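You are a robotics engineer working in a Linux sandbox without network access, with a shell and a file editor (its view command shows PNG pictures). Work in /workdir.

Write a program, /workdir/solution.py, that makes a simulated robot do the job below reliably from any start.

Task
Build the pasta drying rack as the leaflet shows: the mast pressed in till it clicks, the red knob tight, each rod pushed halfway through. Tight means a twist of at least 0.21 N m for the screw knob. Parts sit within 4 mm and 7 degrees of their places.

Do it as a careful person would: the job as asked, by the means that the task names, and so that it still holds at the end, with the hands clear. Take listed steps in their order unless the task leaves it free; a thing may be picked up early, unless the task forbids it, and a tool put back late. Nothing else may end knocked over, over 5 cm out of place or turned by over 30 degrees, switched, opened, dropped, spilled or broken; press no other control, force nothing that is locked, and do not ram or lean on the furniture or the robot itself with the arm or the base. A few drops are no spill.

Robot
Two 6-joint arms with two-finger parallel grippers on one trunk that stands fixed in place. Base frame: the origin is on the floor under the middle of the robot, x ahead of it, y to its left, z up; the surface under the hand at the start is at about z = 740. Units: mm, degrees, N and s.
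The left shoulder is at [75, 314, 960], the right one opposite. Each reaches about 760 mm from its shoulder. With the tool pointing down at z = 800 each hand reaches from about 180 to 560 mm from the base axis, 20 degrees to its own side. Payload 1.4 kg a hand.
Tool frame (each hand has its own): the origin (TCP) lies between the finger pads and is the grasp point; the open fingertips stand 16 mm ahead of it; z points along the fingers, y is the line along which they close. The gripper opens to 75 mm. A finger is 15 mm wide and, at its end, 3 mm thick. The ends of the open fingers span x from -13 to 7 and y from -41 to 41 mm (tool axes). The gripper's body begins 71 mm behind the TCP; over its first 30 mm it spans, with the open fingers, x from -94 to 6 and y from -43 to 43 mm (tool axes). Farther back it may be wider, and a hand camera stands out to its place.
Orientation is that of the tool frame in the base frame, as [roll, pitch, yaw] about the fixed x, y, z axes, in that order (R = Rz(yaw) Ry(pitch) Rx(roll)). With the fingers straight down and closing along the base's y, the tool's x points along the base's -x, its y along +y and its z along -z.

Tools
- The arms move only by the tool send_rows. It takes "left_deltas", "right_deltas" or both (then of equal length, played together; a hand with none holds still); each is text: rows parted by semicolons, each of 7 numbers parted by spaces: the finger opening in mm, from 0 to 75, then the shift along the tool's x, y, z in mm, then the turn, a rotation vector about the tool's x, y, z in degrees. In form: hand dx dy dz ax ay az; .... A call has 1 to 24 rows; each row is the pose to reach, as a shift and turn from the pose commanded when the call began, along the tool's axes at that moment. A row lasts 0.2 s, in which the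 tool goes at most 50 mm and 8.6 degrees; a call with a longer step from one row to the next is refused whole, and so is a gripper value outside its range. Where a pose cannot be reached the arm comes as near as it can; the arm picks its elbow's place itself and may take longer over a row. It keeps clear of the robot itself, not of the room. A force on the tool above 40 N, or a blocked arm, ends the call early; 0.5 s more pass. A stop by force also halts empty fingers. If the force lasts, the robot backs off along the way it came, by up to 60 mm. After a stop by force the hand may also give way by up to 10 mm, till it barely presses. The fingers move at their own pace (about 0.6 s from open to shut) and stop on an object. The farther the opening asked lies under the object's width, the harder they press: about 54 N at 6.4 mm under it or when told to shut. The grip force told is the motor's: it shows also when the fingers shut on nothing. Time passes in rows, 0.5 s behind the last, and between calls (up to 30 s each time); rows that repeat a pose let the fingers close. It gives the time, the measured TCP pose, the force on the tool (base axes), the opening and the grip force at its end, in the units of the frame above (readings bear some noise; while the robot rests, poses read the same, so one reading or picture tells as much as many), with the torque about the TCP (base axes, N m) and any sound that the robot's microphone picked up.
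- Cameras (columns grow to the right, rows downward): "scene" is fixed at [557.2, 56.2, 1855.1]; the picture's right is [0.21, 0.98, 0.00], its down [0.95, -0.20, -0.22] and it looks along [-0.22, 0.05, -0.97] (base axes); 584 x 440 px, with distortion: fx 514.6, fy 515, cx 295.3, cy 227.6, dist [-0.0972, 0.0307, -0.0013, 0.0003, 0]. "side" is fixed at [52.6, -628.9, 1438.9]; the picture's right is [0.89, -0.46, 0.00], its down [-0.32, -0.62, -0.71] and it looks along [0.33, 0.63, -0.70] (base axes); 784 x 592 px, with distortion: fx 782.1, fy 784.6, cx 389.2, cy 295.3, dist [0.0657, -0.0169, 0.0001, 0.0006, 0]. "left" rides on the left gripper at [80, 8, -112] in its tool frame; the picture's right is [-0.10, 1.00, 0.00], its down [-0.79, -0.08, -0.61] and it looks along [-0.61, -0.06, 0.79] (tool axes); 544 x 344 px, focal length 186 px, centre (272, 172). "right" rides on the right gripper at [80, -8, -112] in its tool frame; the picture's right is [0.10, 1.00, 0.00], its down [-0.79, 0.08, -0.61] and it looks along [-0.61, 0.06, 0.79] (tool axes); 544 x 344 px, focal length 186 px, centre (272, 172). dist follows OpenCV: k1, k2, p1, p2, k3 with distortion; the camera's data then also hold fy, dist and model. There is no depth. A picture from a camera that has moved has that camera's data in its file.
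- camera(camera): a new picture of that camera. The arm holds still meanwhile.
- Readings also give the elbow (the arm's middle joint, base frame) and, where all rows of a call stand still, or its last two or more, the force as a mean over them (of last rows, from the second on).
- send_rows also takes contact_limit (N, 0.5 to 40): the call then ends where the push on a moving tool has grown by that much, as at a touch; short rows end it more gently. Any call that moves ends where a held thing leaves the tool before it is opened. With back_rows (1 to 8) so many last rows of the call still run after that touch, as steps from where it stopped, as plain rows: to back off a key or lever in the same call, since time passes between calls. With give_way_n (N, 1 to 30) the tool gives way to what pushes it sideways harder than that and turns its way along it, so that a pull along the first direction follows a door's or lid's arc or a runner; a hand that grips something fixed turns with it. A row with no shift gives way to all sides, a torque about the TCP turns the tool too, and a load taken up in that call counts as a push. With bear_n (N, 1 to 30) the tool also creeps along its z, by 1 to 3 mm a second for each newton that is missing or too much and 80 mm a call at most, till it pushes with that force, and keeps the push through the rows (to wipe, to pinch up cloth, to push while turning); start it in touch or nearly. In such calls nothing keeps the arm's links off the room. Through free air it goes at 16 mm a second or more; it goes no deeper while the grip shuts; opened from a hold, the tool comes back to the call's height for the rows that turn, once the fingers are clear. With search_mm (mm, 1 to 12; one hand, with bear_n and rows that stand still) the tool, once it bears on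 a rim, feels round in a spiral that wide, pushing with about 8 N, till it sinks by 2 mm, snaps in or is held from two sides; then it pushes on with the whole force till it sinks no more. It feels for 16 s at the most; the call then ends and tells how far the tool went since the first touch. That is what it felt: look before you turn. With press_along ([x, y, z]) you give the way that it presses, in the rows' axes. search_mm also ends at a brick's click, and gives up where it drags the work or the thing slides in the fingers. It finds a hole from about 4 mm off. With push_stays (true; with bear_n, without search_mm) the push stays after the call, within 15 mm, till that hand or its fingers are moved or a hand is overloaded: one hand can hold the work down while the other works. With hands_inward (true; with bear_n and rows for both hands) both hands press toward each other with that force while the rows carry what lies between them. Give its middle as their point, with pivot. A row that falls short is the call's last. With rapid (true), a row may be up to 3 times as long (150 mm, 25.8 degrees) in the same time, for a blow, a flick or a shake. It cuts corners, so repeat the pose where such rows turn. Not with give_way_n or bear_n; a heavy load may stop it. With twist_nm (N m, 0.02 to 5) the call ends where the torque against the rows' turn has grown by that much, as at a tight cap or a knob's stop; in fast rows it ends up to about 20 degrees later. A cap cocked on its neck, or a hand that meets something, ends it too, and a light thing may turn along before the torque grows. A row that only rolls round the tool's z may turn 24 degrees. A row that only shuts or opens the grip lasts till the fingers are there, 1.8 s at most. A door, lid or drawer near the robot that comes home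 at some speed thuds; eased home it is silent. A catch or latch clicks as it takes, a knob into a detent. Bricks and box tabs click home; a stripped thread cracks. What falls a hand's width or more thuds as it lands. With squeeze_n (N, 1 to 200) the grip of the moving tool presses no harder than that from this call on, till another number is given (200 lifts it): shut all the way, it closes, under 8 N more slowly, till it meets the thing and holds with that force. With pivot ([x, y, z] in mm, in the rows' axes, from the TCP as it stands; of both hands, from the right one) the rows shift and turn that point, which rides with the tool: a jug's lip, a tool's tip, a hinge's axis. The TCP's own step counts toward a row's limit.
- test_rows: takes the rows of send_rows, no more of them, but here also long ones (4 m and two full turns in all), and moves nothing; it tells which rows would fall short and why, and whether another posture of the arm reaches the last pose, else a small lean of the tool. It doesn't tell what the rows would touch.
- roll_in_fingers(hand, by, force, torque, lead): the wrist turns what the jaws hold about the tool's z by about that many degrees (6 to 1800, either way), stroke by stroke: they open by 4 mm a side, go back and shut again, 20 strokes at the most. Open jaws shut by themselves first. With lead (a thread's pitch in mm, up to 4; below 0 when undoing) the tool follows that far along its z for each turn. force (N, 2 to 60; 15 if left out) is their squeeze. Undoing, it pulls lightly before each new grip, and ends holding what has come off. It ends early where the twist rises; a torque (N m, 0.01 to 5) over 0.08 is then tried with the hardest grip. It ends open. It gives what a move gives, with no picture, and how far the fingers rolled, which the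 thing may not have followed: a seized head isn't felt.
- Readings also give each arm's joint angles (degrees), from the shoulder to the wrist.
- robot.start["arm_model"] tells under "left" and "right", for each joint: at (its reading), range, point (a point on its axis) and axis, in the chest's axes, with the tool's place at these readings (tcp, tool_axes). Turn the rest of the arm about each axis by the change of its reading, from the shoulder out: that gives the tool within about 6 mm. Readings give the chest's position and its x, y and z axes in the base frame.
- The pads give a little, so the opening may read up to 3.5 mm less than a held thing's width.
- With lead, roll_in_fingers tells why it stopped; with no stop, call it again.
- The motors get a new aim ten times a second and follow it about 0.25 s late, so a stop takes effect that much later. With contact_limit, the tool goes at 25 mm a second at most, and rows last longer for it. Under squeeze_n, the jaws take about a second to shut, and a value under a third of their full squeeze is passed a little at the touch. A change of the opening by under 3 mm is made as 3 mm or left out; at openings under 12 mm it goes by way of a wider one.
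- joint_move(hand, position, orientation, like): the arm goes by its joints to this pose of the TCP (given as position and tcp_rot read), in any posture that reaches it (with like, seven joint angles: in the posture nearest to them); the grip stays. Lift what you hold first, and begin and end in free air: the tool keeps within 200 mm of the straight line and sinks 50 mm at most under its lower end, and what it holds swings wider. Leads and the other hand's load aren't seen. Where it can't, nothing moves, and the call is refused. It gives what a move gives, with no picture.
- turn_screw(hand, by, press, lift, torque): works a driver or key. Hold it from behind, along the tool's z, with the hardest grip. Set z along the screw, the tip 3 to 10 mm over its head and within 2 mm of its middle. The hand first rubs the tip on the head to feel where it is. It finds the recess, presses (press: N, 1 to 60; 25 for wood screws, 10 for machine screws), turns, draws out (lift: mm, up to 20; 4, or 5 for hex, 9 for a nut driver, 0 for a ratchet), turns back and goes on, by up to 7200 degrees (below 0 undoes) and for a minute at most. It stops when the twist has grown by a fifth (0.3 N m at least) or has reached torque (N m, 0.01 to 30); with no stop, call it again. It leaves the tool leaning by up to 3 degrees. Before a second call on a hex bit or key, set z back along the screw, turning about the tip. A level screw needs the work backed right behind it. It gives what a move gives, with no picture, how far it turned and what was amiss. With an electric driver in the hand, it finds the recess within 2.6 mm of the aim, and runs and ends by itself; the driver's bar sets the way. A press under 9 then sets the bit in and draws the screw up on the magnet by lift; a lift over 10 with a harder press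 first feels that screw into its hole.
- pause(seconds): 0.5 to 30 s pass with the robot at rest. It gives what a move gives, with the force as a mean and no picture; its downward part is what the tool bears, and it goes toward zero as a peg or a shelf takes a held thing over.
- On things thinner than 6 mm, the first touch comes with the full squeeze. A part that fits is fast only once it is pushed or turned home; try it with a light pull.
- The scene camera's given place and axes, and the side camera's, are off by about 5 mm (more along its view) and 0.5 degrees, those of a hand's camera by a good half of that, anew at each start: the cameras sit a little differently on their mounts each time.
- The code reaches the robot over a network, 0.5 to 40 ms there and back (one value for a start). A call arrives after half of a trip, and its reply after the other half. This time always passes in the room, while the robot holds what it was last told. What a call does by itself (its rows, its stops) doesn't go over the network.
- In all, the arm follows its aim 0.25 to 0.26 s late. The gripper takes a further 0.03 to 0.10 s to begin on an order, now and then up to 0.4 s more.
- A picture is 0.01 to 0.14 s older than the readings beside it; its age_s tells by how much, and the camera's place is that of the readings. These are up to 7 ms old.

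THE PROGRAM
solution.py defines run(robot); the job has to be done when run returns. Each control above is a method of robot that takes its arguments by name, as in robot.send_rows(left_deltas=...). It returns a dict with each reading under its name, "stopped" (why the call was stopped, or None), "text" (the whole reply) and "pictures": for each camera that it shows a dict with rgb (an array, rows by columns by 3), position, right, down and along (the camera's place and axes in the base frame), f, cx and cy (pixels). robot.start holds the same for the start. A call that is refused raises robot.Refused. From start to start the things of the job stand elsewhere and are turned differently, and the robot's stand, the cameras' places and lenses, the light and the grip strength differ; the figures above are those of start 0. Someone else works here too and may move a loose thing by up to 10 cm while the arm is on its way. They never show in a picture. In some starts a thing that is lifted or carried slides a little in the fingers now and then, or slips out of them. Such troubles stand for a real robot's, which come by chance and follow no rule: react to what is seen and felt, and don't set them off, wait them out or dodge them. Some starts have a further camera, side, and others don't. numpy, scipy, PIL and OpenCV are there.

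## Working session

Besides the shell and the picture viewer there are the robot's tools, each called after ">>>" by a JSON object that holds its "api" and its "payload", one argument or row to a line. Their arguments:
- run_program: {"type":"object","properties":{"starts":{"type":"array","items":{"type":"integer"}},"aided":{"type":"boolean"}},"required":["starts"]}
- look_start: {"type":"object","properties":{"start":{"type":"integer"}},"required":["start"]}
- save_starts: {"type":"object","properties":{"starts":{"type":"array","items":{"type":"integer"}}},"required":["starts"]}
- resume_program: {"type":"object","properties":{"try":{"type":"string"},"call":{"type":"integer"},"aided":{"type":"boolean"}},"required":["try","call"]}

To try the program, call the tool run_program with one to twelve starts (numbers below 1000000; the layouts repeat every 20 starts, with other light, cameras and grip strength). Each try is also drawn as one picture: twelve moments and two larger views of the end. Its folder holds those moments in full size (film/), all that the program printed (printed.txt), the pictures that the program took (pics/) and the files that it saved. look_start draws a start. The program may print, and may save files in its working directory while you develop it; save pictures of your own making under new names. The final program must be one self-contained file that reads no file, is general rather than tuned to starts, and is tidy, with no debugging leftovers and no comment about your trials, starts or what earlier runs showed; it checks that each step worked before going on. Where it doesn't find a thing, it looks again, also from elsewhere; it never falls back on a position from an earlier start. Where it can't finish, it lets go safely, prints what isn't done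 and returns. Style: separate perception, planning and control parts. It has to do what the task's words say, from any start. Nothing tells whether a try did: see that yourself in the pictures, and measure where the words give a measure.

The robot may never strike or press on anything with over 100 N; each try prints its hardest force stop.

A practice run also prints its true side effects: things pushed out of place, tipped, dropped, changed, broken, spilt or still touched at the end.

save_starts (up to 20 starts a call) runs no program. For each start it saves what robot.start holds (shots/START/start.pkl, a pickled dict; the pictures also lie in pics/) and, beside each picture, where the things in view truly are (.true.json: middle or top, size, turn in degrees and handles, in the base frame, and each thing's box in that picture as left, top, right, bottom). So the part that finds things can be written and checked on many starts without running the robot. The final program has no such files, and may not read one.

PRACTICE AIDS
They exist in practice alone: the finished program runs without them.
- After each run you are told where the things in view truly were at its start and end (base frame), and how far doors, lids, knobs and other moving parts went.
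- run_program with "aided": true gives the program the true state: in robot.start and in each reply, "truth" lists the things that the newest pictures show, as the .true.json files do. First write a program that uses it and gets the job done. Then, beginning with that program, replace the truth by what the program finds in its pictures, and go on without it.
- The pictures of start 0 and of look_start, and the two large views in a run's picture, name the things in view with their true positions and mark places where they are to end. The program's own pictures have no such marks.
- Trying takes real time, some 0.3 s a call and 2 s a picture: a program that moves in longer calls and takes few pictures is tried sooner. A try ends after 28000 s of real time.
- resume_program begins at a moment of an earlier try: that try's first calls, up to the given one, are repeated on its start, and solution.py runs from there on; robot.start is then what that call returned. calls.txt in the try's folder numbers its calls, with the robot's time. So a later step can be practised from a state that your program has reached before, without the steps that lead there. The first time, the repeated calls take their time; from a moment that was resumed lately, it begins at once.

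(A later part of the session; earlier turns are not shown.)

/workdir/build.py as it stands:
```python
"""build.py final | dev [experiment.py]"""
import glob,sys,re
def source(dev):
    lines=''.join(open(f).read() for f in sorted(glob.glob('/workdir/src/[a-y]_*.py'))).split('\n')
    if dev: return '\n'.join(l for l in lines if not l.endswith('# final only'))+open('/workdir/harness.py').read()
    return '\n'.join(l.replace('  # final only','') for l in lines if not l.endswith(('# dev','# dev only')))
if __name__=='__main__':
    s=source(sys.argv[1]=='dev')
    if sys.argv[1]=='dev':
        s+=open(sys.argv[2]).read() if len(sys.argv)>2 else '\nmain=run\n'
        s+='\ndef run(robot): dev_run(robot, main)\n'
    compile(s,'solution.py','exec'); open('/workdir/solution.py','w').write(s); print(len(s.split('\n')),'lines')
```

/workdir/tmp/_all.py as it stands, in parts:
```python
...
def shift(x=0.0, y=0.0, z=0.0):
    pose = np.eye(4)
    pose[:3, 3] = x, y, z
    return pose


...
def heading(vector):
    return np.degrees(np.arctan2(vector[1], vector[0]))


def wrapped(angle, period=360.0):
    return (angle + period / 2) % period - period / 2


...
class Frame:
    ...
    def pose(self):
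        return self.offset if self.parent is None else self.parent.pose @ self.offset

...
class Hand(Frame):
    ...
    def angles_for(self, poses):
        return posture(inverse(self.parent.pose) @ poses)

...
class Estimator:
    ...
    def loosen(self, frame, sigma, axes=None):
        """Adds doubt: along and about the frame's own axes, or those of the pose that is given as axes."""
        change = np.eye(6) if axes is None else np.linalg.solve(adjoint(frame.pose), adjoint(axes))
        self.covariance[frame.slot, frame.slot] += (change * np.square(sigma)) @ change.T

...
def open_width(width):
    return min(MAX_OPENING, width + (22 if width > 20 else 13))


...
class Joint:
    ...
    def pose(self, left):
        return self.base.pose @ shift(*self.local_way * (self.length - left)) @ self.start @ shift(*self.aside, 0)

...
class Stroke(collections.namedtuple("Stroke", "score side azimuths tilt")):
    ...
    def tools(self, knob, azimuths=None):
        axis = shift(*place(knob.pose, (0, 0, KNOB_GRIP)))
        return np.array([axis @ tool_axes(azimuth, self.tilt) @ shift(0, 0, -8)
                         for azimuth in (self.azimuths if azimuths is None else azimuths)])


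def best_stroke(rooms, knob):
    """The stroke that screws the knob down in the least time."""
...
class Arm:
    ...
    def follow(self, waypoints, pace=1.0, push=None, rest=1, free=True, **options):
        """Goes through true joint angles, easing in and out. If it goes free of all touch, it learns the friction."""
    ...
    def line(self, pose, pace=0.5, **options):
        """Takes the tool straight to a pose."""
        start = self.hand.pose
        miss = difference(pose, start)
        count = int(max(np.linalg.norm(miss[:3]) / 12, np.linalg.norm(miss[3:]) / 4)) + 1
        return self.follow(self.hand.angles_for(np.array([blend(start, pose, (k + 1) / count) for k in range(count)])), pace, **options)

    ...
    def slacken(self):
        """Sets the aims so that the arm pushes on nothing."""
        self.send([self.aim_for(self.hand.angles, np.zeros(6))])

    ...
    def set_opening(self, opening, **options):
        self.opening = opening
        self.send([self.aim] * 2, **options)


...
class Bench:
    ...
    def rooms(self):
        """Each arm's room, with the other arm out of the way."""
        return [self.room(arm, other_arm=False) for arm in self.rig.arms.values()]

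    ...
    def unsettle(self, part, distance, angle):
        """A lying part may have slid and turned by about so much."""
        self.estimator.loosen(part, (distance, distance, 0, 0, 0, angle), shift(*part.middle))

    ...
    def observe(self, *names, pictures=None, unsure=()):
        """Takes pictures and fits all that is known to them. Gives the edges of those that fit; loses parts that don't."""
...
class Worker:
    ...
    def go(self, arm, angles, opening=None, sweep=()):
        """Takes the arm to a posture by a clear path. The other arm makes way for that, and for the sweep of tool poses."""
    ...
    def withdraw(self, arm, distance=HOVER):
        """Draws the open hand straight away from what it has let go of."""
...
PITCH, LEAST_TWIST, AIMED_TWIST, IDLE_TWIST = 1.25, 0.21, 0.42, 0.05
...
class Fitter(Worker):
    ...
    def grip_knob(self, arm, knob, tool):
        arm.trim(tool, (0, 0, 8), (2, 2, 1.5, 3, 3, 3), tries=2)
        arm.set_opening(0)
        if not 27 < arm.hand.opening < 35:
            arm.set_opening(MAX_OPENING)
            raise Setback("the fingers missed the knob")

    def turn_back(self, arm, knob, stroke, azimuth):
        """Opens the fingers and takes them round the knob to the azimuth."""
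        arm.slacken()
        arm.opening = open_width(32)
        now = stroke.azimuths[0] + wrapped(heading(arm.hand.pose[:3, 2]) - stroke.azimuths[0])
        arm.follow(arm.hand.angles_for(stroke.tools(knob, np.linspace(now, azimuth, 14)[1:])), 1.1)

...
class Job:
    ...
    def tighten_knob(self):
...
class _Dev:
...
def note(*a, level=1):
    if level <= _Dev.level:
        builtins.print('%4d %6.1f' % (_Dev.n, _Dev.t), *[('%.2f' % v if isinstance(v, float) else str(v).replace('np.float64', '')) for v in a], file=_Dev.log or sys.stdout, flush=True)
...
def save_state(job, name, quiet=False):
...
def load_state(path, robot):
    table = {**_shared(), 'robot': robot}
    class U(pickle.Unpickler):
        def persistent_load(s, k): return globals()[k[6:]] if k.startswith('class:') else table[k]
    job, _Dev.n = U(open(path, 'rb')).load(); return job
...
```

```bash
cd /workdir && cat src/l_job.py && cat tmp/e35.py && cat tmp/q8.py
```

```text
# =====================================================================================
# The job
# =====================================================================================

TRIES, ROD_TOLERANCES = 6, (2.9, 2.9, 3.2, 3.5, 3.8)


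class Job:
    """The steps of the leaflet."""

    def __init__(self, robot):
        self.fitter = Fitter(robot)
        self.bench, self.foot, self.mast, self.stack, self.rods, self.lengthwise = self.fitter.bench, None, None, [], [], 0

    def steps(self):
        """Each step's name, and what does it."""
        yield "find the parts", self.fitter.survey
        yield "make room for the rack", self.make_room
        yield "press the mast in", self.raise_mast
        yield "set the rack within reach", self.place_rack
        for level, kind in enumerate(STACK[:-1]):
            yield f"put the {kind} on", functools.partial(self.stack_up, level)
        yield "set the knob on", self.set_knob
        yield "tighten the knob", self.tighten_knob
        for level, number in itertools.product((0, 2, 4), (0, 1)):
            yield f"push rod {number + 1} through the {STACK[level]}", functools.partial(self.thread_rod, level, number)
        yield "see that the rods are halfway through", self.check_rods

    def attempt(self, name, step):
        """Tells whether the step was done within some tries."""
        for failures in range(TRIES):
            try:
                if failures or self.bench.astray:
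                    self.fitter.recover(afresh=failures > 0 and failures % 2 == 0)
                step()
                return True
            except Exception as trouble:
                print(f"Setback at '{name}': {trouble}")  # final only
                note(f"SETBACK at '{name}': {trouble}", '' if isinstance(trouble, Setback) else traceback.format_exc(), [f.name for f in traceback.extract_tb(trouble.__traceback__)])  # dev only
        return False

    def do(self):
        steps = list(self.steps())
        del steps[:getattr(self, 'done', 0)]  # dev
        while steps and self.attempt(*steps[0]):
            self.done = getattr(self, 'done', 0) + 1; note('DONE', steps[0][0]); save_state(self, 'step%02d' % self.done)  # dev
            steps.pop(0)
        self.fitter.stand_down()
        print("Not done: " + "; ".join(name for name, _ in steps) if steps else "The rack is built.")

    def make_room(self):
        """Lays the parts elsewhere that the rack would keep the hands from."""
        foot = self.fitter.find("foot")[0]
        racks = [Body("rack", goal, shape=BUILT_RACK) for goal in work_places(foot, self.bench.table, [], self.bench.fittings)[:1]]
        for part in [part for part in self.bench.lies if part.kind in STACK]:
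            rooms = self.bench.rooms()
            if graspability(rooms, part, [foot], racks) < min(graspability(rooms, part) - 8, GOOD_PLAN):
                with contextlib.suppress(Unplannable):
                    self.fitter.clear_away(part, racks)

    def raise_mast(self):
        self.foot = self.fitter.find("foot")[0]
        self.mast = self.fitter.mount("mast", into_foot(self.foot), self.fitter.press).part

    def place_rack(self):
        fitter, bench = self.fitter, self.bench
        loose = [part for part in bench.lies if part is not self.foot]
        for goal in work_places(self.foot, bench.table, loose, bench.fittings)[:12]:
            sweep, rooms = swept(self.foot, goal), bench.rooms()
            blocking = in_the_way(sweep, loose)
            plan = best_slide([room.without(blocking) for room in rooms], self.bench.rack, goal)
            note('goal', goal[:2, 3], heading(goal[:3, 0]), 'from', self.foot.middle, heading(self.foot.pose[:3, 0]), [b.kind for b in blocking], plan and (plan.score, plan.side))  # dev
            if plan and all(graspability(rooms, part) > HOPELESS for part in blocking):
                for part in blocking:
                    fitter.clear_away(part, sweep)
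                fitter.slide(self.foot, plan, goal)
                break
        self.lengthwise = 90 * (abs(self.mast.pose[1, 1]) > abs(self.mast.pose[1, 0]))

    def seat(self, level):
        kind = STACK[level]
        yaws = range(0, 360, 15 if kind in ROUND else 90)
        if kind in BLOCK_LENGTH:
            yaws = self.lengthwise + 90 * (kind == "medium block") + np.array([0, 180])
        return onto_mast(self.mast, level, yaws, self.bench.rack)

    def stack_up(self, level):
        self.stack.append(self.fitter.mount(STACK[level], self.seat(level), self.fitter.lower).part)

    def set_knob(self):
        self.stack.append(self.fitter.mount("knob", self.seat(len(STACK) - 1), self.fitter.start_thread).part)

    @property
    def knob_gap(self):
        return self.stack[-1].offset[2, 3] - SEATS[-1]

    def tighten_knob(self):
        fitter, bench, knob = self.fitter, self.bench, self.stack[-1]
        stroke = best_stroke(bench.rooms(), knob)
        if not stroke:
            raise Setback("the knob is out of reach")
        note('stroke', stroke.side, stroke.score, stroke.tilt, stroke.azimuths[[0, -1]])  # dev
        arm, tools = fitter.rig.arms[stroke.side], stroke.tools(knob)
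        fitter.park(fitter.rig.other(arm))
        middle = len(tools) // 2
        fitter.go(arm, arm.hand.angles_for(tools[middle] @ shift(0, 0, -30)), open_width(32))
        bench.observe(arm.side)
        arm.line(stroke.tools(knob)[middle])
        free, twists = True, [0.0]
        for count in range(70):
            if self.knob_gap > 0.45 and (free or self.knob_gap > 1.2):
                free = fitter.run_down(arm, knob, stroke)
            else:
                twists.append(fitter.draw_tight(arm, knob, stroke))
                if twists[-1] > AIMED_TWIST or sum(twist > 1.4 * LEAST_TWIST for twist in twists) > 1:
                    break
            if count % 3 == 2 or not free:
                arm.slacken()
                arm.set_opening(open_width(32))
                bench.unsettle(self.foot, 1, 1.5)
                bench.observe(arm.side)
                note('  gap', free, self.knob_gap)  # dev
        arm.slacken()
        arm.set_opening(open_width(32))
        fitter.withdraw(arm)
        bench.unsettle(self.foot, 2, 3)
        for part in self.stack:
            fitter.estimator.loosen(part, (0.2, 0.2, 0.2, 0, 0, 1.5))
        bench.observe(arm.side, "scene")
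        if twists[-1] < 1.4 * LEAST_TWIST:
            raise Setback("the knob doesn't get tight")

    def thread_rod(self, level, number):
        """Of a block's two holes, the one farther from the rods' side comes first."""
        block = self.stack[level]
        ends = sorted((1, -1), key=lambda end: -np.linalg.norm(rod_hole(block, end)[:3, 3] - SHOULDERS["right"][:3, 3]))
        self.rods.append(self.fitter.mount("rod", through_block(block, ends[number], self.bench.rack), self.fitter.centre))

    def check_rods(self):
        """Measures all the rods from above, with the hands clear, and sets right any that is off its middle."""
        for tolerance in ROD_TOLERANCES:
            for joint in self.rods:
                self.fitter.estimator.loosen(joint.part, (0, 0, 2.5, 0, 0, 0))
            self.bench.jolt(1, 1)
            self.fitter.look_round(thorough=False)
            worst = max(self.rods, key=lambda joint: abs(joint.left))
            note('rods', np.array([joint.left for joint in self.rods]))  # dev
            if abs(worst.left) < tolerance:
                return
            with contextlib.suppress(Unplannable):
                self.fitter.recentre(worst)
        raise Setback("a rod is off its middle")


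def run(robot):
    Job(robot).do()
def main(robot):
    k = int(os.getcwd().split('start')[-1]); _Dev.snaps = False
    j = load_state(f'/workdir/runs/028_start{k}/state_step12.pkl', robot); f, b = j.fitter, j.bench; knob = j.stack[-1]
    stroke = best_stroke(b.rooms(), knob); arm = f.rig.arms[stroke.side]; tools = stroke.tools(knob); mid = len(tools) // 2
    def truth():
        o = robot.camera(camera='scene'); t = o.get('truth'); t = t['things'] if isinstance(t, dict) else t
        d = {x['name']: x for x in t or []}
        return [(n[:5], d[n]['yaw'], d[n]['centre'][2]) for n in ('screw knob', 'round collar', 'long cross block', 'marble foot') if n in d]
    f.go(arm, arm.hand.angles_for(tools[mid] @ shift(0, 0, -30)), open_width(32)); b.observe(arm.side); arm.line(stroke.tools(knob)[mid])
    def slow(sign, limit=9):
        middle = np.clip(bearing(arm.side, knob.middle), stroke.azimuths[-1] + 20, stroke.azimuths[0] - 20)
        az = np.arange(min(middle + 28, stroke.azimuths[0]), max(middle - 29, stroke.azimuths[-1]), -4.0)[::sign]
        f.turn_back(arm, knob, stroke, az[0]); tools = stroke.tools(knob, az); note('truth', truth()); f.grip_knob(arm, knob, tools[0]); tw, fz, hd = [], [], []
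        h0 = heading(arm.hand.pose[:3, 2])
        for tool in tools[1:]:
            arm.follow([arm.hand.angles_for(tool)], 0.4, free=False, rest=2)
            tw.append(f.rig.readings[arm.side + '_torque'][2] - sign * IDLE_TWIST); fz.append(f.rig.readings[arm.side + '_contact_force'][2]); hd.append(heading(arm.hand.pose[:3, 2]) - h0)
            if np.mean(tw[-2:]) > limit: break
        note('stroke', sign, np.array(tw)); note('   fz', np.round(fz).astype(int), 'heading', np.round(hd).astype(int))
        return np.mean(tw[-2:])
    for rounds in range(2):
        for n in range(5): slow(-1)
        for n in range(8):
            if slow(1, 0.42) > 0.42: break
    arm.slacken(); arm.set_opening(open_width(32)); note('truth', truth())
from dev import *
Dev.level=0
def yaw0(s,name):
    for k in (s%20,s%20+20,s%20+40):
        for f in glob.glob(f'/workdir/shots/{k}/pics/*.true.json'):
            for t in json.load(open(f))['things']:
                if t['name']==name: return t['yaw']
slow={66,69,70,75,81,83,84,85}; rows=[]
for d in sorted(glob.glob('/workdir/runs/02[578]_start*')):
    s=int(d.split('start')[-1])
    if not os.path.exists(d+'/state_step12.pkl'): continue
    try: a=load_state(d+'/state_step01.pkl',None); j=load_state(d+'/state_step11.pkl',None)
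    except Exception as e: print(s,e); continue
    out=[]
    for kind,name,part in (('knob','screw knob',j.stack[-1]),('collar','round collar',j.stack[-2])):
        p=[p for p in a.bench.parts if p.kind==kind]
        out.append(yaw0(s,name)+heading(part.pose[:3,0])-heading(p[0].pose[:3,0]) if p else np.nan)
    m=heading(j.mast.pose[:3,0]); txt=open(d+'/log.txt').read()
    odd=[w for w in ('knob','collar') if txt.count('found '+w)!=1 or 'drag '+w in txt]
    rows.append((s,s in slow,(out[0]-m)%90,out[0]%360,(out[0]-out[1])%360,(out[1]-m)%360,m,odd))
for r in sorted(rows,key=lambda r:r[2]): print(r[0],'SLOW' if r[1] else 'fast','knob-mast %3.0f knob %3.0f knob-collar %3.0f collar-mast %3.0f mast %4.0f'%r[2:7],r[7])
```

```bash
cd /workdir && cat src/h_control.py && grep -n "class Stroke" -A60 src/g_grasps.py && ls runs | tail -30
```

```text
# =====================================================================================
# Control: the robot, its soft arms and its cameras
# =====================================================================================

class Setback(Exception):
    """A step didn't go as planned; it may be tried afresh."""


class Unplannable(Setback):
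    """No clear way was found; nothing has moved."""


class Stopped(Setback):
    """The arm was blocked."""


class Slipped(Setback):
    """The held part has left the fingers."""


def read_pose(readings, side):
    pose = shift(*readings[side + "_position"])
    pose[:3, :3] = Rotation.from_euler("xyz", readings[side + "_tcp_rot"], degrees=True).as_matrix()
    return pose


def read_motors(readings, side):
    """The motors' angles, from their own readings and that of the tool's pose, since both are rounded."""
    read, sign = readings[side + "_joint angles"], -1 if side == "left" else 1
    motors = np.array([sign * read[0], read[1], read[3], read[4], sign * (read[5] - 90), sign * read[6]])
    poses, weights = SHOULDERS[side] @ links(motors), np.repeat((0.4, 0.9), 3)
    effect = weights[:, None] * joint_effects(poses, poses[6, :3, 3])
    return motors + np.linalg.solve(effect.T @ effect + np.eye(6), effect.T @ (weights * difference(read_pose(readings, side), poses[6])))


class Friction:
    """Learns how far each motor trails its aim: by a bias, and by a drag against the way that it goes."""

    def __init__(self):
        self.surplus, self.covariance = np.zeros((6, 2)), np.tile(np.diag([0.25, 0.2]) ** 2, (6, 1, 1))

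    def lag(self, motors, ways):
        usual = JOINT_FRICTION + LOAD_FRICTION * np.abs(weight_torques(motors))
        return self.surplus[:, 0] + ways * (usual + self.surplus[:, 1])

    def forget(self, travel):
        kept = np.exp(-travel / 70)
        self.surplus *= kept
        self.covariance = self.covariance * kept ** 2 + Friction().covariance * (1 - kept ** 2 + 0.02)

    def learn(self, motors, ways, lag):
        """Takes in the lag of the joints that have just gone their ways (1 or -1; 0 for the others)."""
        rows = np.column_stack([np.abs(ways), ways])
        spread = np.einsum("jab,jb->ja", self.covariance, rows)
        gain = spread / ((spread * rows).sum(1, keepdims=True) + 0.15 ** 2)
        self.surplus = np.clip(self.surplus + gain * np.clip(lag - self.lag(motors, ways), -0.7, 0.7)[:, None], -0.7, 0.7)
        self.covariance -= gain[:, :, None] * spread[:, None]


class Arm:
    """Moves one arm in true joint angles. Its aims lead the motors by their friction and by the push that is wanted."""

    STEP_SCATTER = np.array([0.1, 0.2, 0.2, 0.15, 0.12, 0.15])

    def __init__(self, rig, side):
        self.rig, self.side, self.hand, self.friction = rig, side, Hand(side), Friction()
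        rig.estimator.add(self.hand.parent, (6, 4, 4, 0.5, 0.7, 0.3))
        rig.estimator.add(self.hand, Hand.ERROR_SIGMA)
        self.hand.set_motors(read_motors(rig.readings, side))
        self.aim = self.hand.motors
        mount = inverse(read_pose(rig.readings, side)) @ given_pose(rig.readings["pictures"][side])
        self.camera = rig.estimator.add(Frame(mount, self.hand), (1.8, 1.8, 2.2, 0.3, 0.3, 0.3))
        self.opening, self.width, self.held, self.lifted = MAX_OPENING, MAX_OPENING, None, False

    @property
    def lag(self):
        return self.aim - self.hand.motors

    @property
    def dropped(self):
        """Whether the held part has left the fingers."""
        return bool(self.held) and self.hand.opening < self.width - 5

    def take_readings(self, readings):
        motors = read_motors(readings, self.side)
        moved = np.abs(motors - self.hand.motors)
        self.hand.trail = np.where(moved > 0.15, -np.sign(self.aim - motors), self.hand.trail)
        lag, band = self.aim - motors - self.carrying(self.hand.angles), 1.3 * self.friction.lag(motors, np.array([[-1], [1]]))
        self.hand.strain = JOINT_STIFFNESS * (np.clip(lag, band[0] - 0.2, band[1] + 0.2) + motors - self.aim)
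        if moved.max() > 0.12:
            self.rig.estimator.fade(self.hand, moved.max())
            self.friction.forget(moved[1:].max())
        self.hand.set_motors(motors)
        self.hand.opening = readings[self.side + "_grip_width"]

    def send(self, aims, **options):
        """Sends the motors through the aims, one a row, with rows put in where a step is too long."""
        aims = np.vstack([self.aim, np.clip(aims, JOINT_RANGES[:, 0] + 0.3, JOINT_RANGES[:, 1] - 0.5)])
        aims[1:, 2] = np.maximum(aims[1:, 2], STRAIGHT_ELBOW)
        counts = np.ceil(self._strides(aims) / 1.15 + 1e-6).astype(int)
        aims = np.vstack([np.linspace(a, b, count + 1)[1:] for a, b, count in zip(aims, aims[1:], counts)])
        for chunk in np.array_split(aims, -(-len(aims) // 24)):
            local = inverse(links(self.aim)[6]) @ links(chunk)[:, 6]
            rows = np.hstack([local[:, :3, 3], Rotation.from_matrix(local[:, :3, :3]).as_rotvec(degrees=True)])
            text = ";".join(f"{self.opening:.1f} " + " ".join(f"{value:.4f}" for value in row) for row in rows)
            self.aim = chunk[-1]
            reply = self.rig.call("send_rows", **{self.side + "_deltas": text}, **options)
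            if reply["stopped"] or any("out of reach" in key for key in reply):
                for arm in self.rig.arms.values():
                    arm.anchor()
                if not reply["stopped"]:
                    self.hand.barred.append(self.hand.angles)
                    raise Setback("out of reach")
                raise (Slipped if self.dropped else Stopped)(str(reply["stopped"]))
        return reply

    def _strides(self, postures):
        """The steps between postures, as shares of a brisk row."""
        poses = links(postures)[:, 6]
        local = inverse(poses[:-1]) @ poses[1:]
        return np.max([np.linalg.norm(local[:, :3, 3], axis=1) / 40, np.abs(np.diff(postures, axis=0)).max(1) / 9,
                       np.degrees(Rotation.from_matrix(local[:, :3, :3]).magnitude()) / 7], axis=0)

    def anchor(self):
        """Makes the aim known again after the robot has changed it, by a move to where the tool is."""
        readings, self.aim = self.rig.readings, self.hand.motors
        with contextlib.suppress(self.rig.robot.Refused):
            self.rig.call("joint_move", hand=self.side, position=readings[self.side + "_position"],
                          orientation=readings[self.side + "_tcp_rot"], like=readings[self.side + "_joint angles"])

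    def lead(self, angles, force=(0, 0, 0), point=(0, 0, 0), torque=(0, 0, 0)):
        """How far the aims must lead for the tool to exert a force (N) at a point (tool frame) and a torque (N m)."""
        jacobian = self.hand.jacobian(angles, place(self.hand.pose_at(angles), point))
        return (np.degrees(jacobian[:3]).T @ force / 1000 + jacobian[3:].T @ torque) / JOINT_STIFFNESS

    def pushing(self, force, point=(0, 0, 0), torque=(0, 0, 0)):
        return functools.partial(self.lead, force=np.asarray(force, float), point=point, torque=np.asarray(torque, float))

    def carrying(self, angles):
        """The lead that bears the load's weight."""
        if not self.held or not self.lifted:
            return np.zeros(6)
        return self.lead(angles, EZ * WEIGHTS[self.held.kind], place(self.held.offset, self.held.shape.middle))

    def aim_for(self, angles, ways, push=None):
        """The aim that takes the joints, going their ways, to true angles. push(angles) gives the lead for a push."""
        motors = self.hand.motors + self.hand.motors_for(angles) - self.hand.motors_for(self.hand.angles)
        return motors + self.friction.lag(motors, ways) + self.carrying(angles) + (push(angles) if push else 0)

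    def follow(self, waypoints, pace=1.0, push=None, rest=1, free=True, **options):
        """Goes through true joint angles, easing in and out. If it goes free of all touch, it learns the friction."""
        hand, waypoints = self.hand, np.vstack([self.hand.angles, waypoints])
        if np.isnan(waypoints).any():
            raise Setback("out of reach")
        fine = np.vstack([waypoints[:1]] + [np.linspace(a, b, 9)[1:] for a, b in itertools.pairwise(waypoints)])
        along = np.r_[0, np.cumsum(self._strides(fine) + 1e-9)]
        count = int(np.ceil(along[-1] / pace + min(2.0, 4 * along[-1] / pace)))
        speeds = np.minimum(np.minimum(np.arange(count) + 0.7, np.arange(count)[::-1] + 0.5), 2.2)
        angles = np.column_stack([np.interp(np.cumsum(speeds) / speeds.sum() * along[-1], along, joint) for joint in fine.T])
        aims, start, ways = [], hand.motors, np.zeros(6)
        for before, after in itertools.pairwise([hand.angles, *angles]):
            ways = np.clip(ways + (after - before) / 0.08, -1, 1)
            aims.append(self.aim_for(after, ways, push))
        self.ways = ways  # dev
        wanted = aims[-1] - self.friction.lag(hand.motors_for(angles[-1]), ways) - self.carrying(angles[-1])  # dev
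        reply = self.send(aims + aims[-1:] * rest, **options)
        if free and not push and slackness(hand.angles) < 1.5:
            ways = np.trunc(ways)
            slid = (ways * (hand.motors - start) > 0.1) | (np.abs(hand.motors - start) > 3)
            stuck = ways * (self.lag - self.carrying(hand.angles) - self.friction.lag(hand.motors, ways)) > 0
            self.friction.learn(hand.motors, ways * (slid | stuck), self.lag - self.carrying(hand.angles))
        trace(self, start, wanted, free and not push)  # dev
        return reply

    def line(self, pose, pace=0.5, **options):
        """Takes the tool straight to a pose."""
        start = self.hand.pose
        miss = difference(pose, start)
        count = int(max(np.linalg.norm(miss[:3]) / 12, np.linalg.norm(miss[3:]) / 4)) + 1
        return self.follow(self.hand.angles_for(np.array([blend(start, pose, (k + 1) / count) for k in range(count)])), pace, **options)

    def trim(self, pose, point, tolerances, axes=None, tries=4):
        """Brings a point of the tool to where it is when the tool has the pose, by the finer joints where they can.

        The tolerances are along and about the axes. Tells whether they were met.
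        """
        weights = np.kron(np.eye(2), np.eye(3) if axes is None else axes[:3, :3].T) / np.asarray(tolerances, float)[:, None]
        for attempt in range(tries + 1):
            miss = weights @ difference(pose @ shift(*point), self.hand.pose @ shift(*point))
            note('    trim', attempt, miss * tolerances, level=2)  # dev
            if np.abs(miss).max() < 1 or attempt == tries:
                break
            effect = weights @ self.hand.jacobian(self.hand.angles, place(self.hand.pose, point))
            options = []
            for used in np.array(list(itertools.product((0, 1), repeat=6))[1:]):
                change = np.linalg.solve(effect.T @ effect * np.outer(used, used) + 0.1 * np.eye(6), used * (effect.T @ miss))
                scatter = (effect ** 2).sum(0) @ (used * self.STEP_SCATTER ** 2)
                options.append((((effect @ change - miss) ** 2).sum() + 0.1 * change @ change + 0.6 * scatter, change))
            self.follow([self.hand.angles + min(options, key=lambda option: option[0])[1]], rest=0)
        return np.abs(miss).max() < 1

    def slacken(self):
        """Sets the aims so that the arm pushes on nothing."""
        self.send([self.aim_for(self.hand.angles, np.zeros(6))])

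    def check_hold(self):
        if self.dropped:
            raise Slipped(f"the {self.held.kind} has slipped out")

    def set_opening(self, opening, **options):
        self.opening = opening
        self.send([self.aim] * 2, **options)


class Rig:
    """The robot with all that is known of its arms and cameras."""

    def __init__(self, robot):
        self.robot, self.readings, self.estimator = robot, dict(robot.start), Estimator()
        self.arms = {side: Arm(self, side) for side in SHOULDERS}
        self.cameras, self.casts, self.heard = {}, {}, ""
        for name in ("scene", *self.arms):
            data = robot.start["pictures"][name]
            self.casts[name] = colour_cast(data["rgb"])
            self.cameras[name] = (self.arms[name].camera if name in self.arms
                                  else self.estimator.add(Frame(given_pose(data)), (4, 4, 8, 0.45, 0.45, 0.45)))
        self.blanks = {name: self.picture(name, robot.start["pictures"][name]).blank() for name in self.cameras}

    def other(self, arm):
        return self.arms["left" if arm.side == "right" else "right"]

    def call(self, name, **arguments):
        reply = getattr(self.robot, name)(**arguments)
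        self.readings.update(reply)
        self.heard += str(reply.get("heard", ""))
        for arm in self.arms.values():
            arm.take_readings(self.readings)
        return reply

    def picture(self, name, data=None):
        data = data or self.robot.camera(camera=name)["pictures"][name]
        return self.screened(Picture(self.cameras[name], data, self.casts[name]))

    def screened(self, picture):
        """The picture, with the robot as it now stands in the way of its view."""
        picture.screens = [STAND] + [body for arm in self.arms.values() for body in arm_bodies(arm.hand)]
        return picture
487:class Stroke(collections.namedtuple("Stroke", "score side azimuths tilt")):
488-    """How a leaning hand goes round the knob's axis: the azimuths in the order that tightens it."""
489-
490-    def tools(self, knob, azimuths=None):
491-        axis = shift(*place(knob.pose, (0, 0, KNOB_GRIP)))
492-        return np.array([axis @ tool_axes(azimuth, self.tilt) @ shift(0, 0, -8)
493-                         for azimuth in (self.azimuths if azimuths is None else azimuths)])
494-
495-
496-def best_stroke(rooms, knob):
497-    """The stroke that screws the knob down in the least time."""
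498-    strokes = []
499-    for room, tilt in itertools.product(rooms, range(24, 61, 4)):
500-        whole = Stroke(0, room.hand.side, bearing(room.hand.side, knob.middle) + np.arange(64, -65, -4), tilt)
501-        tools = whole.tools(knob)
502-        merits = merits_along(room, np.stack([shift(0, 0, -7) @ tools, shift(0, 0, 2) @ tools], 1), open_width(32))
503-        steps = np.abs(np.diff(np.nan_to_num(room.hand.angles_for(tools)), axis=0)).max(1)
504-        times = np.r_[0, np.cumsum(np.maximum(steps / 9, 0.57))] * 0.4
505-        for first, last in itertools.combinations(range(len(tools)), 2):
506-            if last - first >= 10 and merits[first:last + 1].min() > -12:
507-                score = 4 * (last - first) / (times[last] - times[first] + 4) + merits[first:last + 1].mean() / 10 - tilt / 40
508-                strokes.append(whole._replace(score=score, azimuths=whole.azimuths[first:last + 1]))
509-    return best_of(strokes)
026_start1
026_start11
026_start16
026_start5
027_start66
027_start67
027_start68
027_start69
027_start70
027_start71
027_start72
027_start73
027_start74
027_start75
027_start76
027_start77
028_start78
028_start79
028_start80
028_start81
028_start82
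028_start83
028_start84
028_start85
028_start87
028_start88
028_start93
028_start94
029_start85
030_start79
```

```bash
cd /workdir && ./py tmp/q8.py 2>&1 | tail -40; for s in 85 79; do grep -v " pic \|trials" runs/028_start$s/log.txt | awk '/STATE step10/,/STATE step12/' | cut -c1-190; done
```

```text
72 fast knob-mast   2 knob 105 knob-collar 207 collar-mast 335 mast  -77 []
82 fast knob-mast   8 knob   8 knob-collar  41 collar-mast  57 mast  -91 []
94 fast knob-mast  19 knob 295 knob-collar 284 collar-mast   5 mast    6 ['knob']
0 fast knob-mast  20 knob  21 knob-collar 348 collar-mast 123 mast  -89 []
75 SLOW knob-mast  25 knob  21 knob-collar  12 collar-mast  12 mast   -3 []
85 SLOW knob-mast  27 knob 213 knob-collar  43 collar-mast 165 mast    6 []
77 fast knob-mast  30 knob 304 knob-collar 324 collar-mast  65 mast  -86 []
66 SLOW knob-mast  32 knob 130 knob-collar 168 collar-mast  44 mast  -82 []
84 SLOW knob-mast  34 knob  40 knob-collar  69 collar-mast 324 mast    6 []
4 fast knob-mast  36 knob  42 knob-collar 127 collar-mast 268 mast    7 []
69 SLOW knob-mast  40 knob  45 knob-collar 136 collar-mast 264 mast    4 []
70 SLOW knob-mast  48 knob 321 knob-collar 279 collar-mast  38 mast    3 []
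81 SLOW knob-mast  58 knob 240 knob-collar 128 collar-mast 200 mast  -89 []
83 SLOW knob-mast  63 knob 250 knob-collar 274 collar-mast 329 mast    8 []
78 fast knob-mast  76 knob 167 knob-collar 199 collar-mast  57 mast  -89 []
93 fast knob-mast  77 knob 342 knob-collar  72 collar-mast 274 mast   -5 []
3 fast knob-mast  77 knob 265 knob-collar 245 collar-mast  12 mast    7 []
80 fast knob-mast  80 knob  54 knob-collar 330 collar-mast 109 mast  -26 []
73 fast knob-mast  80 knob 346 knob-collar  43 collar-mast 308 mast   -4 []
71 fast knob-mast  81 knob  90 knob-collar 357 collar-mast  85 mast    9 []
88 fast knob-mast  81 knob 178 knob-collar 283 collar-mast 249 mast    6 []
79 fast knob-mast  85 knob 354 knob-collar 194 collar-mast 251 mast  -90 []
76 fast knob-mast  89 knob 277 knob-collar 130 collar-mast 139 mast    7 []
87 fast knob-mast  90 knob 271 knob-collar 314 collar-mast 316 mast    1 ['knob']
 360  536.4 STATE step10 call 360
 360  536.4 take knob right -5.38 [-8.10 -2.19 22.43] [0.74 0.18 -0.64]
 368  546.5 at grip [-0.62 -1.85 0.98 0.11 0.10 -0.01]
 369  547.8 grip width 30.90 31.60
 371  549.5 in hand [-0.77 0.27 -0.30 -0.17 0.77 0.11] [0.93 43.00]
 371  549.5 approach knob right -2.90 stop 0.00 [387.08 29.77 1075.66] [0.32 0.71 -0.63]
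 373  558.1 doubts [0.61 0.78 1.20]
 376  562.4 in hand [0.32 -0.01 -0.66 -0.03 -0.43 -0.18] [0.98 43.00 1.00 40.00]
 376  562.4   align True 26.30 [-0.16 -0.28 0.00 -0.30 -0.87 -0.10] [0.23 0.27]
 380  565.6 in hand [-0.29 0.11 0.39 -0.10 -0.36 -0.07] [0.95 43.00 0.72 39.00]
 380  565.6   align True 3.90 [0.22 0.89 0.00 0.26 -0.26 0.22] [0.24 0.25]
 383  569.1   push 0.0 N left 11.82 [0.27 0.66 0.00 -0.06 0.05 0.17] [0.25 -1.37 0.72 -1.17 0.70 -0.55]
 384  570.7   push 0.0 N left 8.01 [0.20 1.17 0.00 0.17 -0.44 -0.02] [-0.19 -0.99 0.66 -0.93 0.27 0.29]
 385  571.8   push 0.0 N left 6.62 [-0.01 0.69 0.00 0.08 -0.21 -0.04] [-0.41 1.14 0.37 0.83 0.70 -0.81]
 386  573.3   push 0.0 N left 7.47 [0.20 1.11 0.00 0.08 -1.01 0.11] [-0.21 -0.72 1.38 -1.34 0.37 -0.89]
 387  574.8   push 1.5 N left 6.13 [0.91 1.16 0.00 0.05 -0.97 -0.00] [-0.10 1.86 1.65 0.22 1.04 -1.00]
 388  576.1   push 3.0 N left 6.04 [0.79 0.68 0.00 0.07 -0.98 0.06] [-0.37 2.33 2.05 2.34 1.37 -0.90]
 391  580.2 in hand [0.34 -0.05 -0.30 -0.01 0.21 0.20] [0.86 43.00 0.52 29.00]
 396  584.6 released knob 6.83 [-0.02 0.14 0.00 0.40 0.16 -0.00] [1.00 48.00 0.47 36.00]
 396  584.6 DONE set the knob on
 396  584.6 STATE step11 call 396
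 396  584.6 stroke left 9.34 48 [21.73 -94.27]
 416  633.5   gap True 5.88
 429  667.3 !! stopped in row 5 (left hand): the torque grew by the amount asked; the commanded pose is now the measured one
 434  670.5   gap False 4.97
 450  707.8   gap True 3.81
 466  749.0   gap True 2.75
 482  788.8   gap True 1.65
 500  827.9   gap True 0.43
 518  858.4   twists [0.00 0.06 0.03 0.03 0.06 0.04 0.02 0.03 0.04 0.02 0.00 0.04 0.02 0.04 0.03]
 536  888.1   twists [0.00 0.01 0.02 0.06 0.03 0.03 0.05 0.06 0.03 0.03 0.01 0.02 0.04 0.02 0.08]
 554  917.9   twists [0.00 0.06 0.03 0.04 0.08 0.09 0.06 0.10 0.06 0.07 0.02 0.05 0.04 0.06 0.09]
 557  919.7   gap True 0.31
 576  950.2   twists [0.00 0.08 0.06 0.08 0.08 0.06 0.10 0.04 0.08 0.14 0.08 0.07 0.09 0.08 0.13]
 593  979.2   twists [0.00 0.04 0.09 0.05 0.10 0.12 0.08 0.13 0.10 0.08 0.15 0.13 0.10 0.12 0.12]
 604  995.4   twists [0.00 0.14 0.13 0.11 0.16 0.27 0.60]
 609  998.9 DONE tighten the knob
 609  998.9 STATE step12 call 609
 300  450.4 STATE step10 call 300
 300  450.4 take knob right -8.51 [3.54 -6.13 23.03] [-0.32 0.63 -0.71]
 308  461.9 at grip [-0.91 -1.43 0.51 -1.27 -0.08 -0.15]
 309  463.0 grip width 30.50 31.60
 311  464.7 in hand [-0.39 0.11 -0.39 0.36 0.59 -0.46] [0.89 44.00]
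 311  464.7 approach knob right -3.42 stop 0.00 [356.62 8.69 1075.98] [0.18 0.68 -0.71]
 313  473.9 doubts [0.61 0.80 1.47]
 316  478.6 in hand [0.10 0.27 -0.03 -0.40 -0.12 0.19] [1.00 44.00 1.00 40.00]
 316  478.6   align True 24.29 [2.31 -1.10 0.00 -0.11 0.64 -0.34] [0.26 0.22]
 323  484.0 in hand [-0.32 0.14 0.37 0.01 -0.08 -0.20] [0.91 43.00 1.00 39.00]
 323  484.0   align True 4.21 [-1.05 -0.29 0.00 0.27 -0.19 0.70] [0.25 0.22]
 325  486.9   push 0.0 N left 11.73 [1.62 0.68 0.00 0.11 -0.22 -0.30] [0.00 -0.93 -0.01 -0.55 -0.72 0.41]
 326  488.4   push 0.0 N left 8.11 [-0.82 0.03 0.00 0.14 0.09 -0.18] [0.34 -1.01 1.00 -1.36 -0.96 -0.49]
 327  489.5   push 0.0 N left 7.05 [-0.94 0.17 0.00 0.13 0.09 0.02] [-0.17 0.29 0.84 -1.22 -0.82 -0.79]
 328  491.0   push 0.0 N left 7.17 [-0.81 0.43 0.00 1.55 0.47 0.15] [-0.18 -0.05 0.40 -0.38 1.06 -0.80]
 329  492.6   push 1.5 N left 6.49 [-1.38 0.38 0.00 1.33 0.56 0.16] [0.31 2.24 -0.13 1.98 1.86 -0.88]
 330  494.1   push 3.0 N left 6.27 [-1.99 0.79 0.00 1.24 0.58 0.26] [0.54 2.52 1.47 2.92 2.25 -0.87]
 333  498.2 in hand [0.23 -0.23 -0.29 -0.05 0.83 -0.04] [0.72 43.00 0.59 29.00]
 338  502.8 released knob 6.86 [-0.19 0.11 0.00 -0.34 0.22 -0.00] [0.96 49.00 0.44 36.00]
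 338  502.8 DONE set the knob on
 338  502.8 STATE step11 call 338
 338  502.8 stroke left 9.61 44 [16.52 -103.48]
 360  550.5   gap True 5.82
 377  588.2   gap True 4.55
 393  625.6   gap True 3.24
 408  662.9   gap True 2.14
 423  700.1   gap True 1.01
 452  755.3   twists [0.00 0.02 0.03 -0.01 0.02 0.01 0.03 -0.02 0.04 0.04 0.05 0.04 0.03 0.04 0.09]
 455  757.1   gap True 0.19
 470  782.3   twists [0.00 0.07 0.14 0.09 0.15 0.21 0.23 0.31 0.32 0.35 0.43 0.46]
 475  785.9 DONE tighten the knob
 475  785.9 STATE step12 call 475
```

```bash
cd /workdir && cat > tmp/e36.py <<'EOF'
def main(robot):
    k = int(os.getcwd().split('start')[-1]); _Dev.snaps = False
    j = load_state(f'/workdir/runs/028_start{k}/state_step12.pkl', robot); f, b = j.fitter, j.bench; knob = j.stack[-1]
    stroke = best_stroke(b.rooms(), knob); arm = f.rig.arms[stroke.side]; tools = stroke.tools(knob); mid = len(tools) // 2
    last = {}
    def truth():
        o = robot.camera(camera='scene'); t = o.get('truth'); t = t['things'] if isinstance(t, dict) else t
        d = {x['name']: x for x in t or []}
        if 'screw knob' not in d: return None
        y = d['screw knob']['yaw']; dy = wrapped(y - last.get('y', y)); last['y'] = y
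        return 'yaw %.0f dyaw %.0f z %.1f rel %.0f' % (y, dy, d['screw knob']['centre'][2], (y - heading(j.mast.pose[:3, 0])) % 90)
    f.go(arm, arm.hand.angles_for(tools[mid] @ shift(0, 0, -30)), open_width(32)); b.observe(arm.side); arm.line(stroke.tools(knob)[mid])
    def brisk(sign, upto=None):
        az = stroke.azimuths[::sign][:upto]
        f.turn_back(arm, knob, stroke, az[0]); tools = stroke.tools(knob, az); tr = truth(); f.grip_knob(arm, knob, tools[0])
        h0, z0 = heading(arm.hand.pose[:3, 2]), arm.hand.pose[2, 3]; f.rig.heard = ''
        arm.follow(arm.hand.angles_for(tools[1:]), 1.1, free=False)
        turned = wrapped(heading(arm.hand.pose[:3, 2]) - h0)
        knob.offset = shift(0, 0, PITCH * turned / 360) @ knob.offset; f.estimator.loosen(knob, (0, 0, 0.25, 0, 0, 0))
        note('stroke', sign, 'before:', tr, 'turned', turned, 'dz', arm.hand.pose[2, 3] - z0, 'gap', j.knob_gap, f.rig.heard)
        return turned
    def see():
        arm.slacken(); arm.set_opening(open_width(32)); b.unsettle(j.foot, 1, 1.5); b.observe(arm.side); note('  gap', j.knob_gap, truth())
    total = 0
    for n in range(25):
        total += brisk(-1)
        if n % 3 == 2 or n > 17: see()
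    note('total', total)
    save_state(j, 'undone')
    for n in range(3):
        brisk(1); see()
EOF
python3 build.py dev tmp/e36.py && ls runs/028_start85 | head -30
```

```text
3183 lines
calls.txt
film
film.png
first.txt
fit
log.pkl
log.txt
pics
printed.txt
solution.py
st
state_step01.pkl
state_step02.pkl
state_step03.pkl
state_step04.pkl
state_step05.pkl
state_step06.pkl
state_step07.pkl
state_step08.pkl
state_step09.pkl
state_step10.pkl
state_step11.pkl
state_step12.pkl
state_step13.pkl
state_step14.pkl
state_step15.pkl
state_step16.pkl
state_step17.pkl
state_step18.pkl
state_step19.pkl
```

>>> {"api": "resume_program", "payload": {
  "try": "028_start85",
  "call": 609,
  "aided": true
}}

```text
start 85: the program ran to its end; ended at 1347 s after 235 calls; force stops 0; side effects: none; picture: runs/031_start85/film.png
truly, at the start (base frame, mm): marble foot middle [499.0, -106.0, 755.0], turned -26.0 degrees; short cross block middle [662.0, -10.0, 752.0], turned 20.0 degrees; drying rod middle [526.0, -310.0, 757.0], turned -111.0 degrees; drying rod middle [513.0, -344.0, 757.0], turned -111.0 degrees; square spacer middle [746.0, 84.0, 753.0], turned 55.0 degrees; medium cross block middle [598.0, 425.0, 752.0], turned 1.0 degrees; drying rod middle [500.0, -377.0, 757.0], turned -111.0 degrees; drying rod middle [487.0, -411.0, 757.0], turned -111.0 degrees; square spacer middle [502.0, 300.0, 753.0], turned -173.0 degrees; long cross block middle [558.0, 220.0, 752.0], turned 91.0 degrees; drying rod middle [474.0, -444.0, 757.0], turned -111.0 degrees; drying rod middle [461.0, -478.0, 757.0], turned -111.0 degrees; round collar middle [626.0, 167.0, 744.0], turned -166.0 degrees; rack mast middle [542.0, 78.0, 754.0], turned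 -91.0 degrees; screw knob middle [695.0, -159.0, 753.0], turned 162.0 degrees; rod rest middle [493.0, -394.0, 749.0], turned -111.0 degrees
truly, at the end (base frame, mm): marble foot middle [378.0, 40.0, 755.0], turned 9.0 degrees; short cross block middle [378.0, 40.0, 932.0], turned 99.0 degrees; drying rod middle [526.0, -310.0, 757.0], turned -111.0 degrees; drying rod middle [513.0, -344.0, 757.0], turned -111.0 degrees; square spacer middle [378.0, 40.0, 1007.0], turned -80.0 degrees; medium cross block middle [378.0, 40.0, 982.0], turned 10.0 degrees; drying rod middle [500.0, -377.0, 757.0], turned -111.0 degrees; drying rod middle [487.0, -411.0, 757.0], turned -111.0 degrees; square spacer middle [378.0, 40.0, 957.0], turned -170.0 degrees; long cross block middle [378.0, 40.0, 1032.0], turned 100.0 degrees; drying rod middle [474.0, -444.0, 757.0], turned -111.0 degrees; drying rod middle [461.0, -478.0, 757.0], turned -111.0 degrees; round collar middle [379.0, 40.0, 1049.0], turned 167.0 degrees; rack mast middle [378.0, 40.0, 910.0], turned -81.0 degrees; screw knob middle [378.0, 40.0, 1072.0], turned 42.0 degrees
```

```bash
cd /workdir; grep -v " pic \|trials" runs/031_start85/log.txt | cut -c1-190
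```

```text
 617 1011.0 stroke -1 before: yaw 24 dyaw 0 z 1065.0 rel 22 turned 114.27 dz 0.74 gap 0.15 
 623 1022.1 stroke -1 before: yaw 138 dyaw 114 z 1066.0 rel 46 turned 114.54 dz 0.84 gap 0.54 
 629 1033.3 stroke -1 before: yaw -108 dyaw 114 z 1066.0 rel 70 turned 115.05 dz 0.76 gap 0.94 
 633 1035.1   gap 0.36 yaw 7 dyaw 115 z 1066.0 rel 89
 638 1045.7 stroke -1 before: yaw 7 dyaw 0 z 1066.0 rel 89 turned 115.73 dz 1.05 gap 0.77 
 644 1057.1 stroke -1 before: yaw 122 dyaw 115 z 1067.0 rel 24 turned 115.17 dz 1.01 gap 1.17 
 650 1068.8 stroke -1 before: yaw -122 dyaw 116 z 1067.0 rel 50 turned 115.58 dz 0.73 gap 1.57 
 654 1070.6   gap 1.38 yaw -7 dyaw 115 z 1068.0 rel 72
 661 1082.5 stroke -1 before: yaw -7 dyaw 0 z 1068.0 rel 72 turned 115.06 dz 1.46 gap 1.78 
 668 1094.4 stroke -1 before: yaw 108 dyaw 115 z 1068.0 rel 7 turned 115.50 dz 0.60 gap 2.18 
 675 1106.8 stroke -1 before: yaw -137 dyaw 115 z 1068.0 rel 32 turned 115.32 dz 1.25 gap 2.58 
 679 1108.6   gap 2.46 yaw -22 dyaw 115 z 1069.0 rel 56
 684 1119.7 stroke -1 before: yaw -22 dyaw 0 z 1069.0 rel 56 turned 115.77 dz 0.87 gap 2.87 
 690 1130.8 stroke -1 before: yaw 94 dyaw 116 z 1069.0 rel 82 turned 115.51 dz 0.76 gap 3.27 
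 695 1141.8 stroke -1 before: yaw -150 dyaw 116 z 1070.0 rel 18 turned 116.00 dz 0.55 gap 3.67 
 699 1143.7   gap 3.64 yaw -34 dyaw 116 z 1070.0 rel 44
 705 1155.4 stroke -1 before: yaw -34 dyaw 0 z 1070.0 rel 44 turned 116.42 dz 0.92 gap 4.04 
 712 1167.4 stroke -1 before: yaw 82 dyaw 116 z 1070.0 rel 70 turned 115.23 dz 0.89 gap 4.44 
 718 1178.7 stroke -1 before: yaw -163 dyaw 115 z 1071.0 rel 5 turned 115.63 dz 0.63 gap 4.84 
 722 1180.5   gap 4.78 yaw -48 dyaw 115 z 1071.0 rel 29
 727 1191.6 stroke -1 before: yaw -48 dyaw 0 z 1071.0 rel 29 turned 115.65 dz 0.83 gap 5.18 
 733 1202.9 stroke -1 before: yaw 68 dyaw 116 z 1072.0 rel 55 turned 116.04 dz 0.61 gap 5.58 
 740 1214.8 stroke -1 before: yaw -176 dyaw 116 z 1072.0 rel 81 turned 115.79 dz 0.61 gap 5.98 
 744 1216.6   gap 6.04 yaw -60 dyaw 116 z 1072.0 rel 17
 749 1227.1 stroke -1 before: yaw -60 dyaw 0 z 1072.0 rel 17 turned 115.92 dz 0.86 gap 6.45 
 753 1228.9   gap 6.40 yaw 56 dyaw 116 z 1073.0 rel 43
 759 1240.2 stroke -1 before: yaw 56 dyaw 0 z 1073.0 rel 43 turned 115.51 dz 0.70 gap 6.80 
 763 1242.0   gap 6.90 yaw 171 dyaw 115 z 1073.0 rel 68
 770 1254.4 stroke -1 before: yaw 171 dyaw 0 z 1073.0 rel 68 turned 114.82 dz 0.79 gap 7.30 
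 774 1256.2   gap 7.23 yaw -73 dyaw 116 z 1073.0 rel 4
 781 1268.8 stroke -1 before: yaw -73 dyaw 0 z 1073.0 rel 4 turned 115.80 dz 0.95 gap 7.63 
 785 1270.6   gap 7.31 yaw 42 dyaw 115 z 1073.0 rel 29
 792 1282.6 stroke -1 before: yaw 42 dyaw 0 z 1073.0 rel 29 turned 115.65 dz 0.63 gap 7.72 
 796 1284.4   gap 7.23 yaw 157 dyaw 115 z 1073.0 rel 54
 801 1295.5 stroke -1 before: yaw 157 dyaw 0 z 1073.0 rel 54 turned 115.63 dz 0.73 gap 7.63 
 805 1297.2   gap 7.27 yaw -87 dyaw 116 z 1073.0 rel 80
 811 1309.0 stroke -1 before: yaw -87 dyaw 0 z 1073.0 rel 80 turned 114.92 dz -0.09 gap 7.67 
 815 1310.8   gap 7.31 yaw 29 dyaw 116 z 1073.0 rel 16
 815 1310.8 total 2886.52
 815 1310.8 STATE undone call 815
 820 1318.5 stroke 1 before: yaw 29 dyaw 0 z 1073.0 rel 16 turned -115.95 dz -0.84 gap 6.91 
 824 1320.3   gap 6.93 yaw -87 dyaw -116 z 1073.0 rel 80
 830 1331.5 stroke 1 before: yaw -87 dyaw 0 z 1073.0 rel 80 turned -115.77 dz -0.67 gap 6.52 
 834 1333.3   gap 6.50 yaw 158 dyaw -115 z 1073.0 rel 55
 840 1344.6 stroke 1 before: yaw 158 dyaw 0 z 1073.0 rel 55 turned -115.91 dz -0.54 gap 6.10 
 844 1346.4   gap 6.13 yaw 42 dyaw -116 z 1072.0 rel 29
 844 1346.4 END cpu 4 real 696
 844 1346.4 mem 109
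```

```bash
cd /workdir && cat > tmp/e37.py <<'EOF'
def main(robot):
    k = int(os.getcwd().split('start')[-1]); _Dev.snaps = False
    j = load_state(f'/workdir/runs/031_start{k}/state_undone.pkl', robot); f, b = j.fitter, j.bench; knob = j.stack[-1]
    stroke = best_stroke(b.rooms(), knob); arm = f.rig.arms[stroke.side]; tools = stroke.tools(knob); mid = len(tools) // 2
    last = {}
    def truth():
        o = robot.camera(camera='scene'); t = o.get('truth'); t = t['things'] if isinstance(t, dict) else t
        d = {x['name']: x for x in t or []}
        if 'screw knob' not in d: return None
        y = d['screw knob']['yaw']; dy = wrapped(y - last.get('y', y)); last['y'] = y
        return 'yaw %.0f dyaw %.0f z %.1f rel %.0f' % (y, dy, d['screw knob']['centre'][2], (y - heading(j.mast.pose[:3, 0])) % 90)
    def brisk(sign, upto=None):
        az = stroke.azimuths[::sign][:upto]
        f.turn_back(arm, knob, stroke, az[0]); tools = stroke.tools(knob, az); tr = truth(); f.grip_knob(arm, knob, tools[0])
        h0, z0 = heading(arm.hand.pose[:3, 2]), arm.hand.pose[2, 3]; f.rig.heard = ''
        arm.follow(arm.hand.angles_for(tools[1:]), 1.1, free=False)
        turned = wrapped(heading(arm.hand.pose[:3, 2]) - h0)
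        note('stroke', sign, 'before:', tr, 'turned', turned, 'dz', arm.hand.pose[2, 3] - z0, 'gap', j.knob_gap, f.rig.heard)
        return turned
    brisk(-1, 12)
    arm.slacken(); arm.set_opening(open_width(32)); note(truth()); f.withdraw(arm)
    j.tighten_knob(); note(truth())
EOF
python3 build.py dev tmp/e37.py
```

```text
3174 lines
```

>>> {"api": "resume_program", "payload": {
  "try": "031_start85",
  "call": 815,
  "aided": true
}}

```text
start 85: the program ran to its end; ended at 1742 s after 234 calls; force stops 0; side effects: none; picture: runs/032_start85/film.png
truly, at the start (base frame, mm): marble foot middle [499.0, -106.0, 755.0], turned -26.0 degrees; short cross block middle [662.0, -10.0, 752.0], turned 20.0 degrees; drying rod middle [526.0, -310.0, 757.0], turned -111.0 degrees; drying rod middle [513.0, -344.0, 757.0], turned -111.0 degrees; square spacer middle [746.0, 84.0, 753.0], turned 55.0 degrees; medium cross block middle [598.0, 425.0, 752.0], turned 1.0 degrees; drying rod middle [500.0, -377.0, 757.0], turned -111.0 degrees; drying rod middle [487.0, -411.0, 757.0], turned -111.0 degrees; square spacer middle [502.0, 300.0, 753.0], turned -173.0 degrees; long cross block middle [558.0, 220.0, 752.0], turned 91.0 degrees; drying rod middle [474.0, -444.0, 757.0], turned -111.0 degrees; drying rod middle [461.0, -478.0, 757.0], turned -111.0 degrees; round collar middle [626.0, 167.0, 744.0], turned -166.0 degrees; rack mast middle [542.0, 78.0, 754.0], turned -91.0 degrees; screw knob middle [695.0, -159.0, 753.0], turned 162.0 degrees; rod rest middle [493.0, -394.0, 749.0], turned -111.0 degrees
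truly, at the end (base frame, mm): marble foot middle [376.0, 45.0, 755.0], turned 4.0 degrees; short cross block middle [376.0, 45.0, 932.0], turned 94.0 degrees; drying rod middle [526.0, -310.0, 757.0], turned -111.0 degrees; drying rod middle [513.0, -344.0, 757.0], turned -111.0 degrees; square spacer middle [376.0, 45.0, 1007.0], turned -88.0 degrees; medium cross block middle [376.0, 45.0, 982.0], turned 3.0 degrees; drying rod middle [500.0, -377.0, 757.0], turned -111.0 degrees; drying rod middle [487.0, -411.0, 757.0], turned -111.0 degrees; square spacer middle [376.0, 45.0, 957.0], turned -176.0 degrees; long cross block middle [376.0, 45.0, 1031.0], turned 90.0 degrees; drying rod middle [474.0, -444.0, 757.0], turned -111.0 degrees; drying rod middle [461.0, -478.0, 757.0], turned -111.0 degrees; round collar middle [376.0, 44.0, 1048.0], turned 146.0 degrees; rack mast middle [376.0, 45.0, 910.0], turned -86.0 degrees; screw knob middle [376.0, 45.0, 1065.0], turned -148.0 degrees
```

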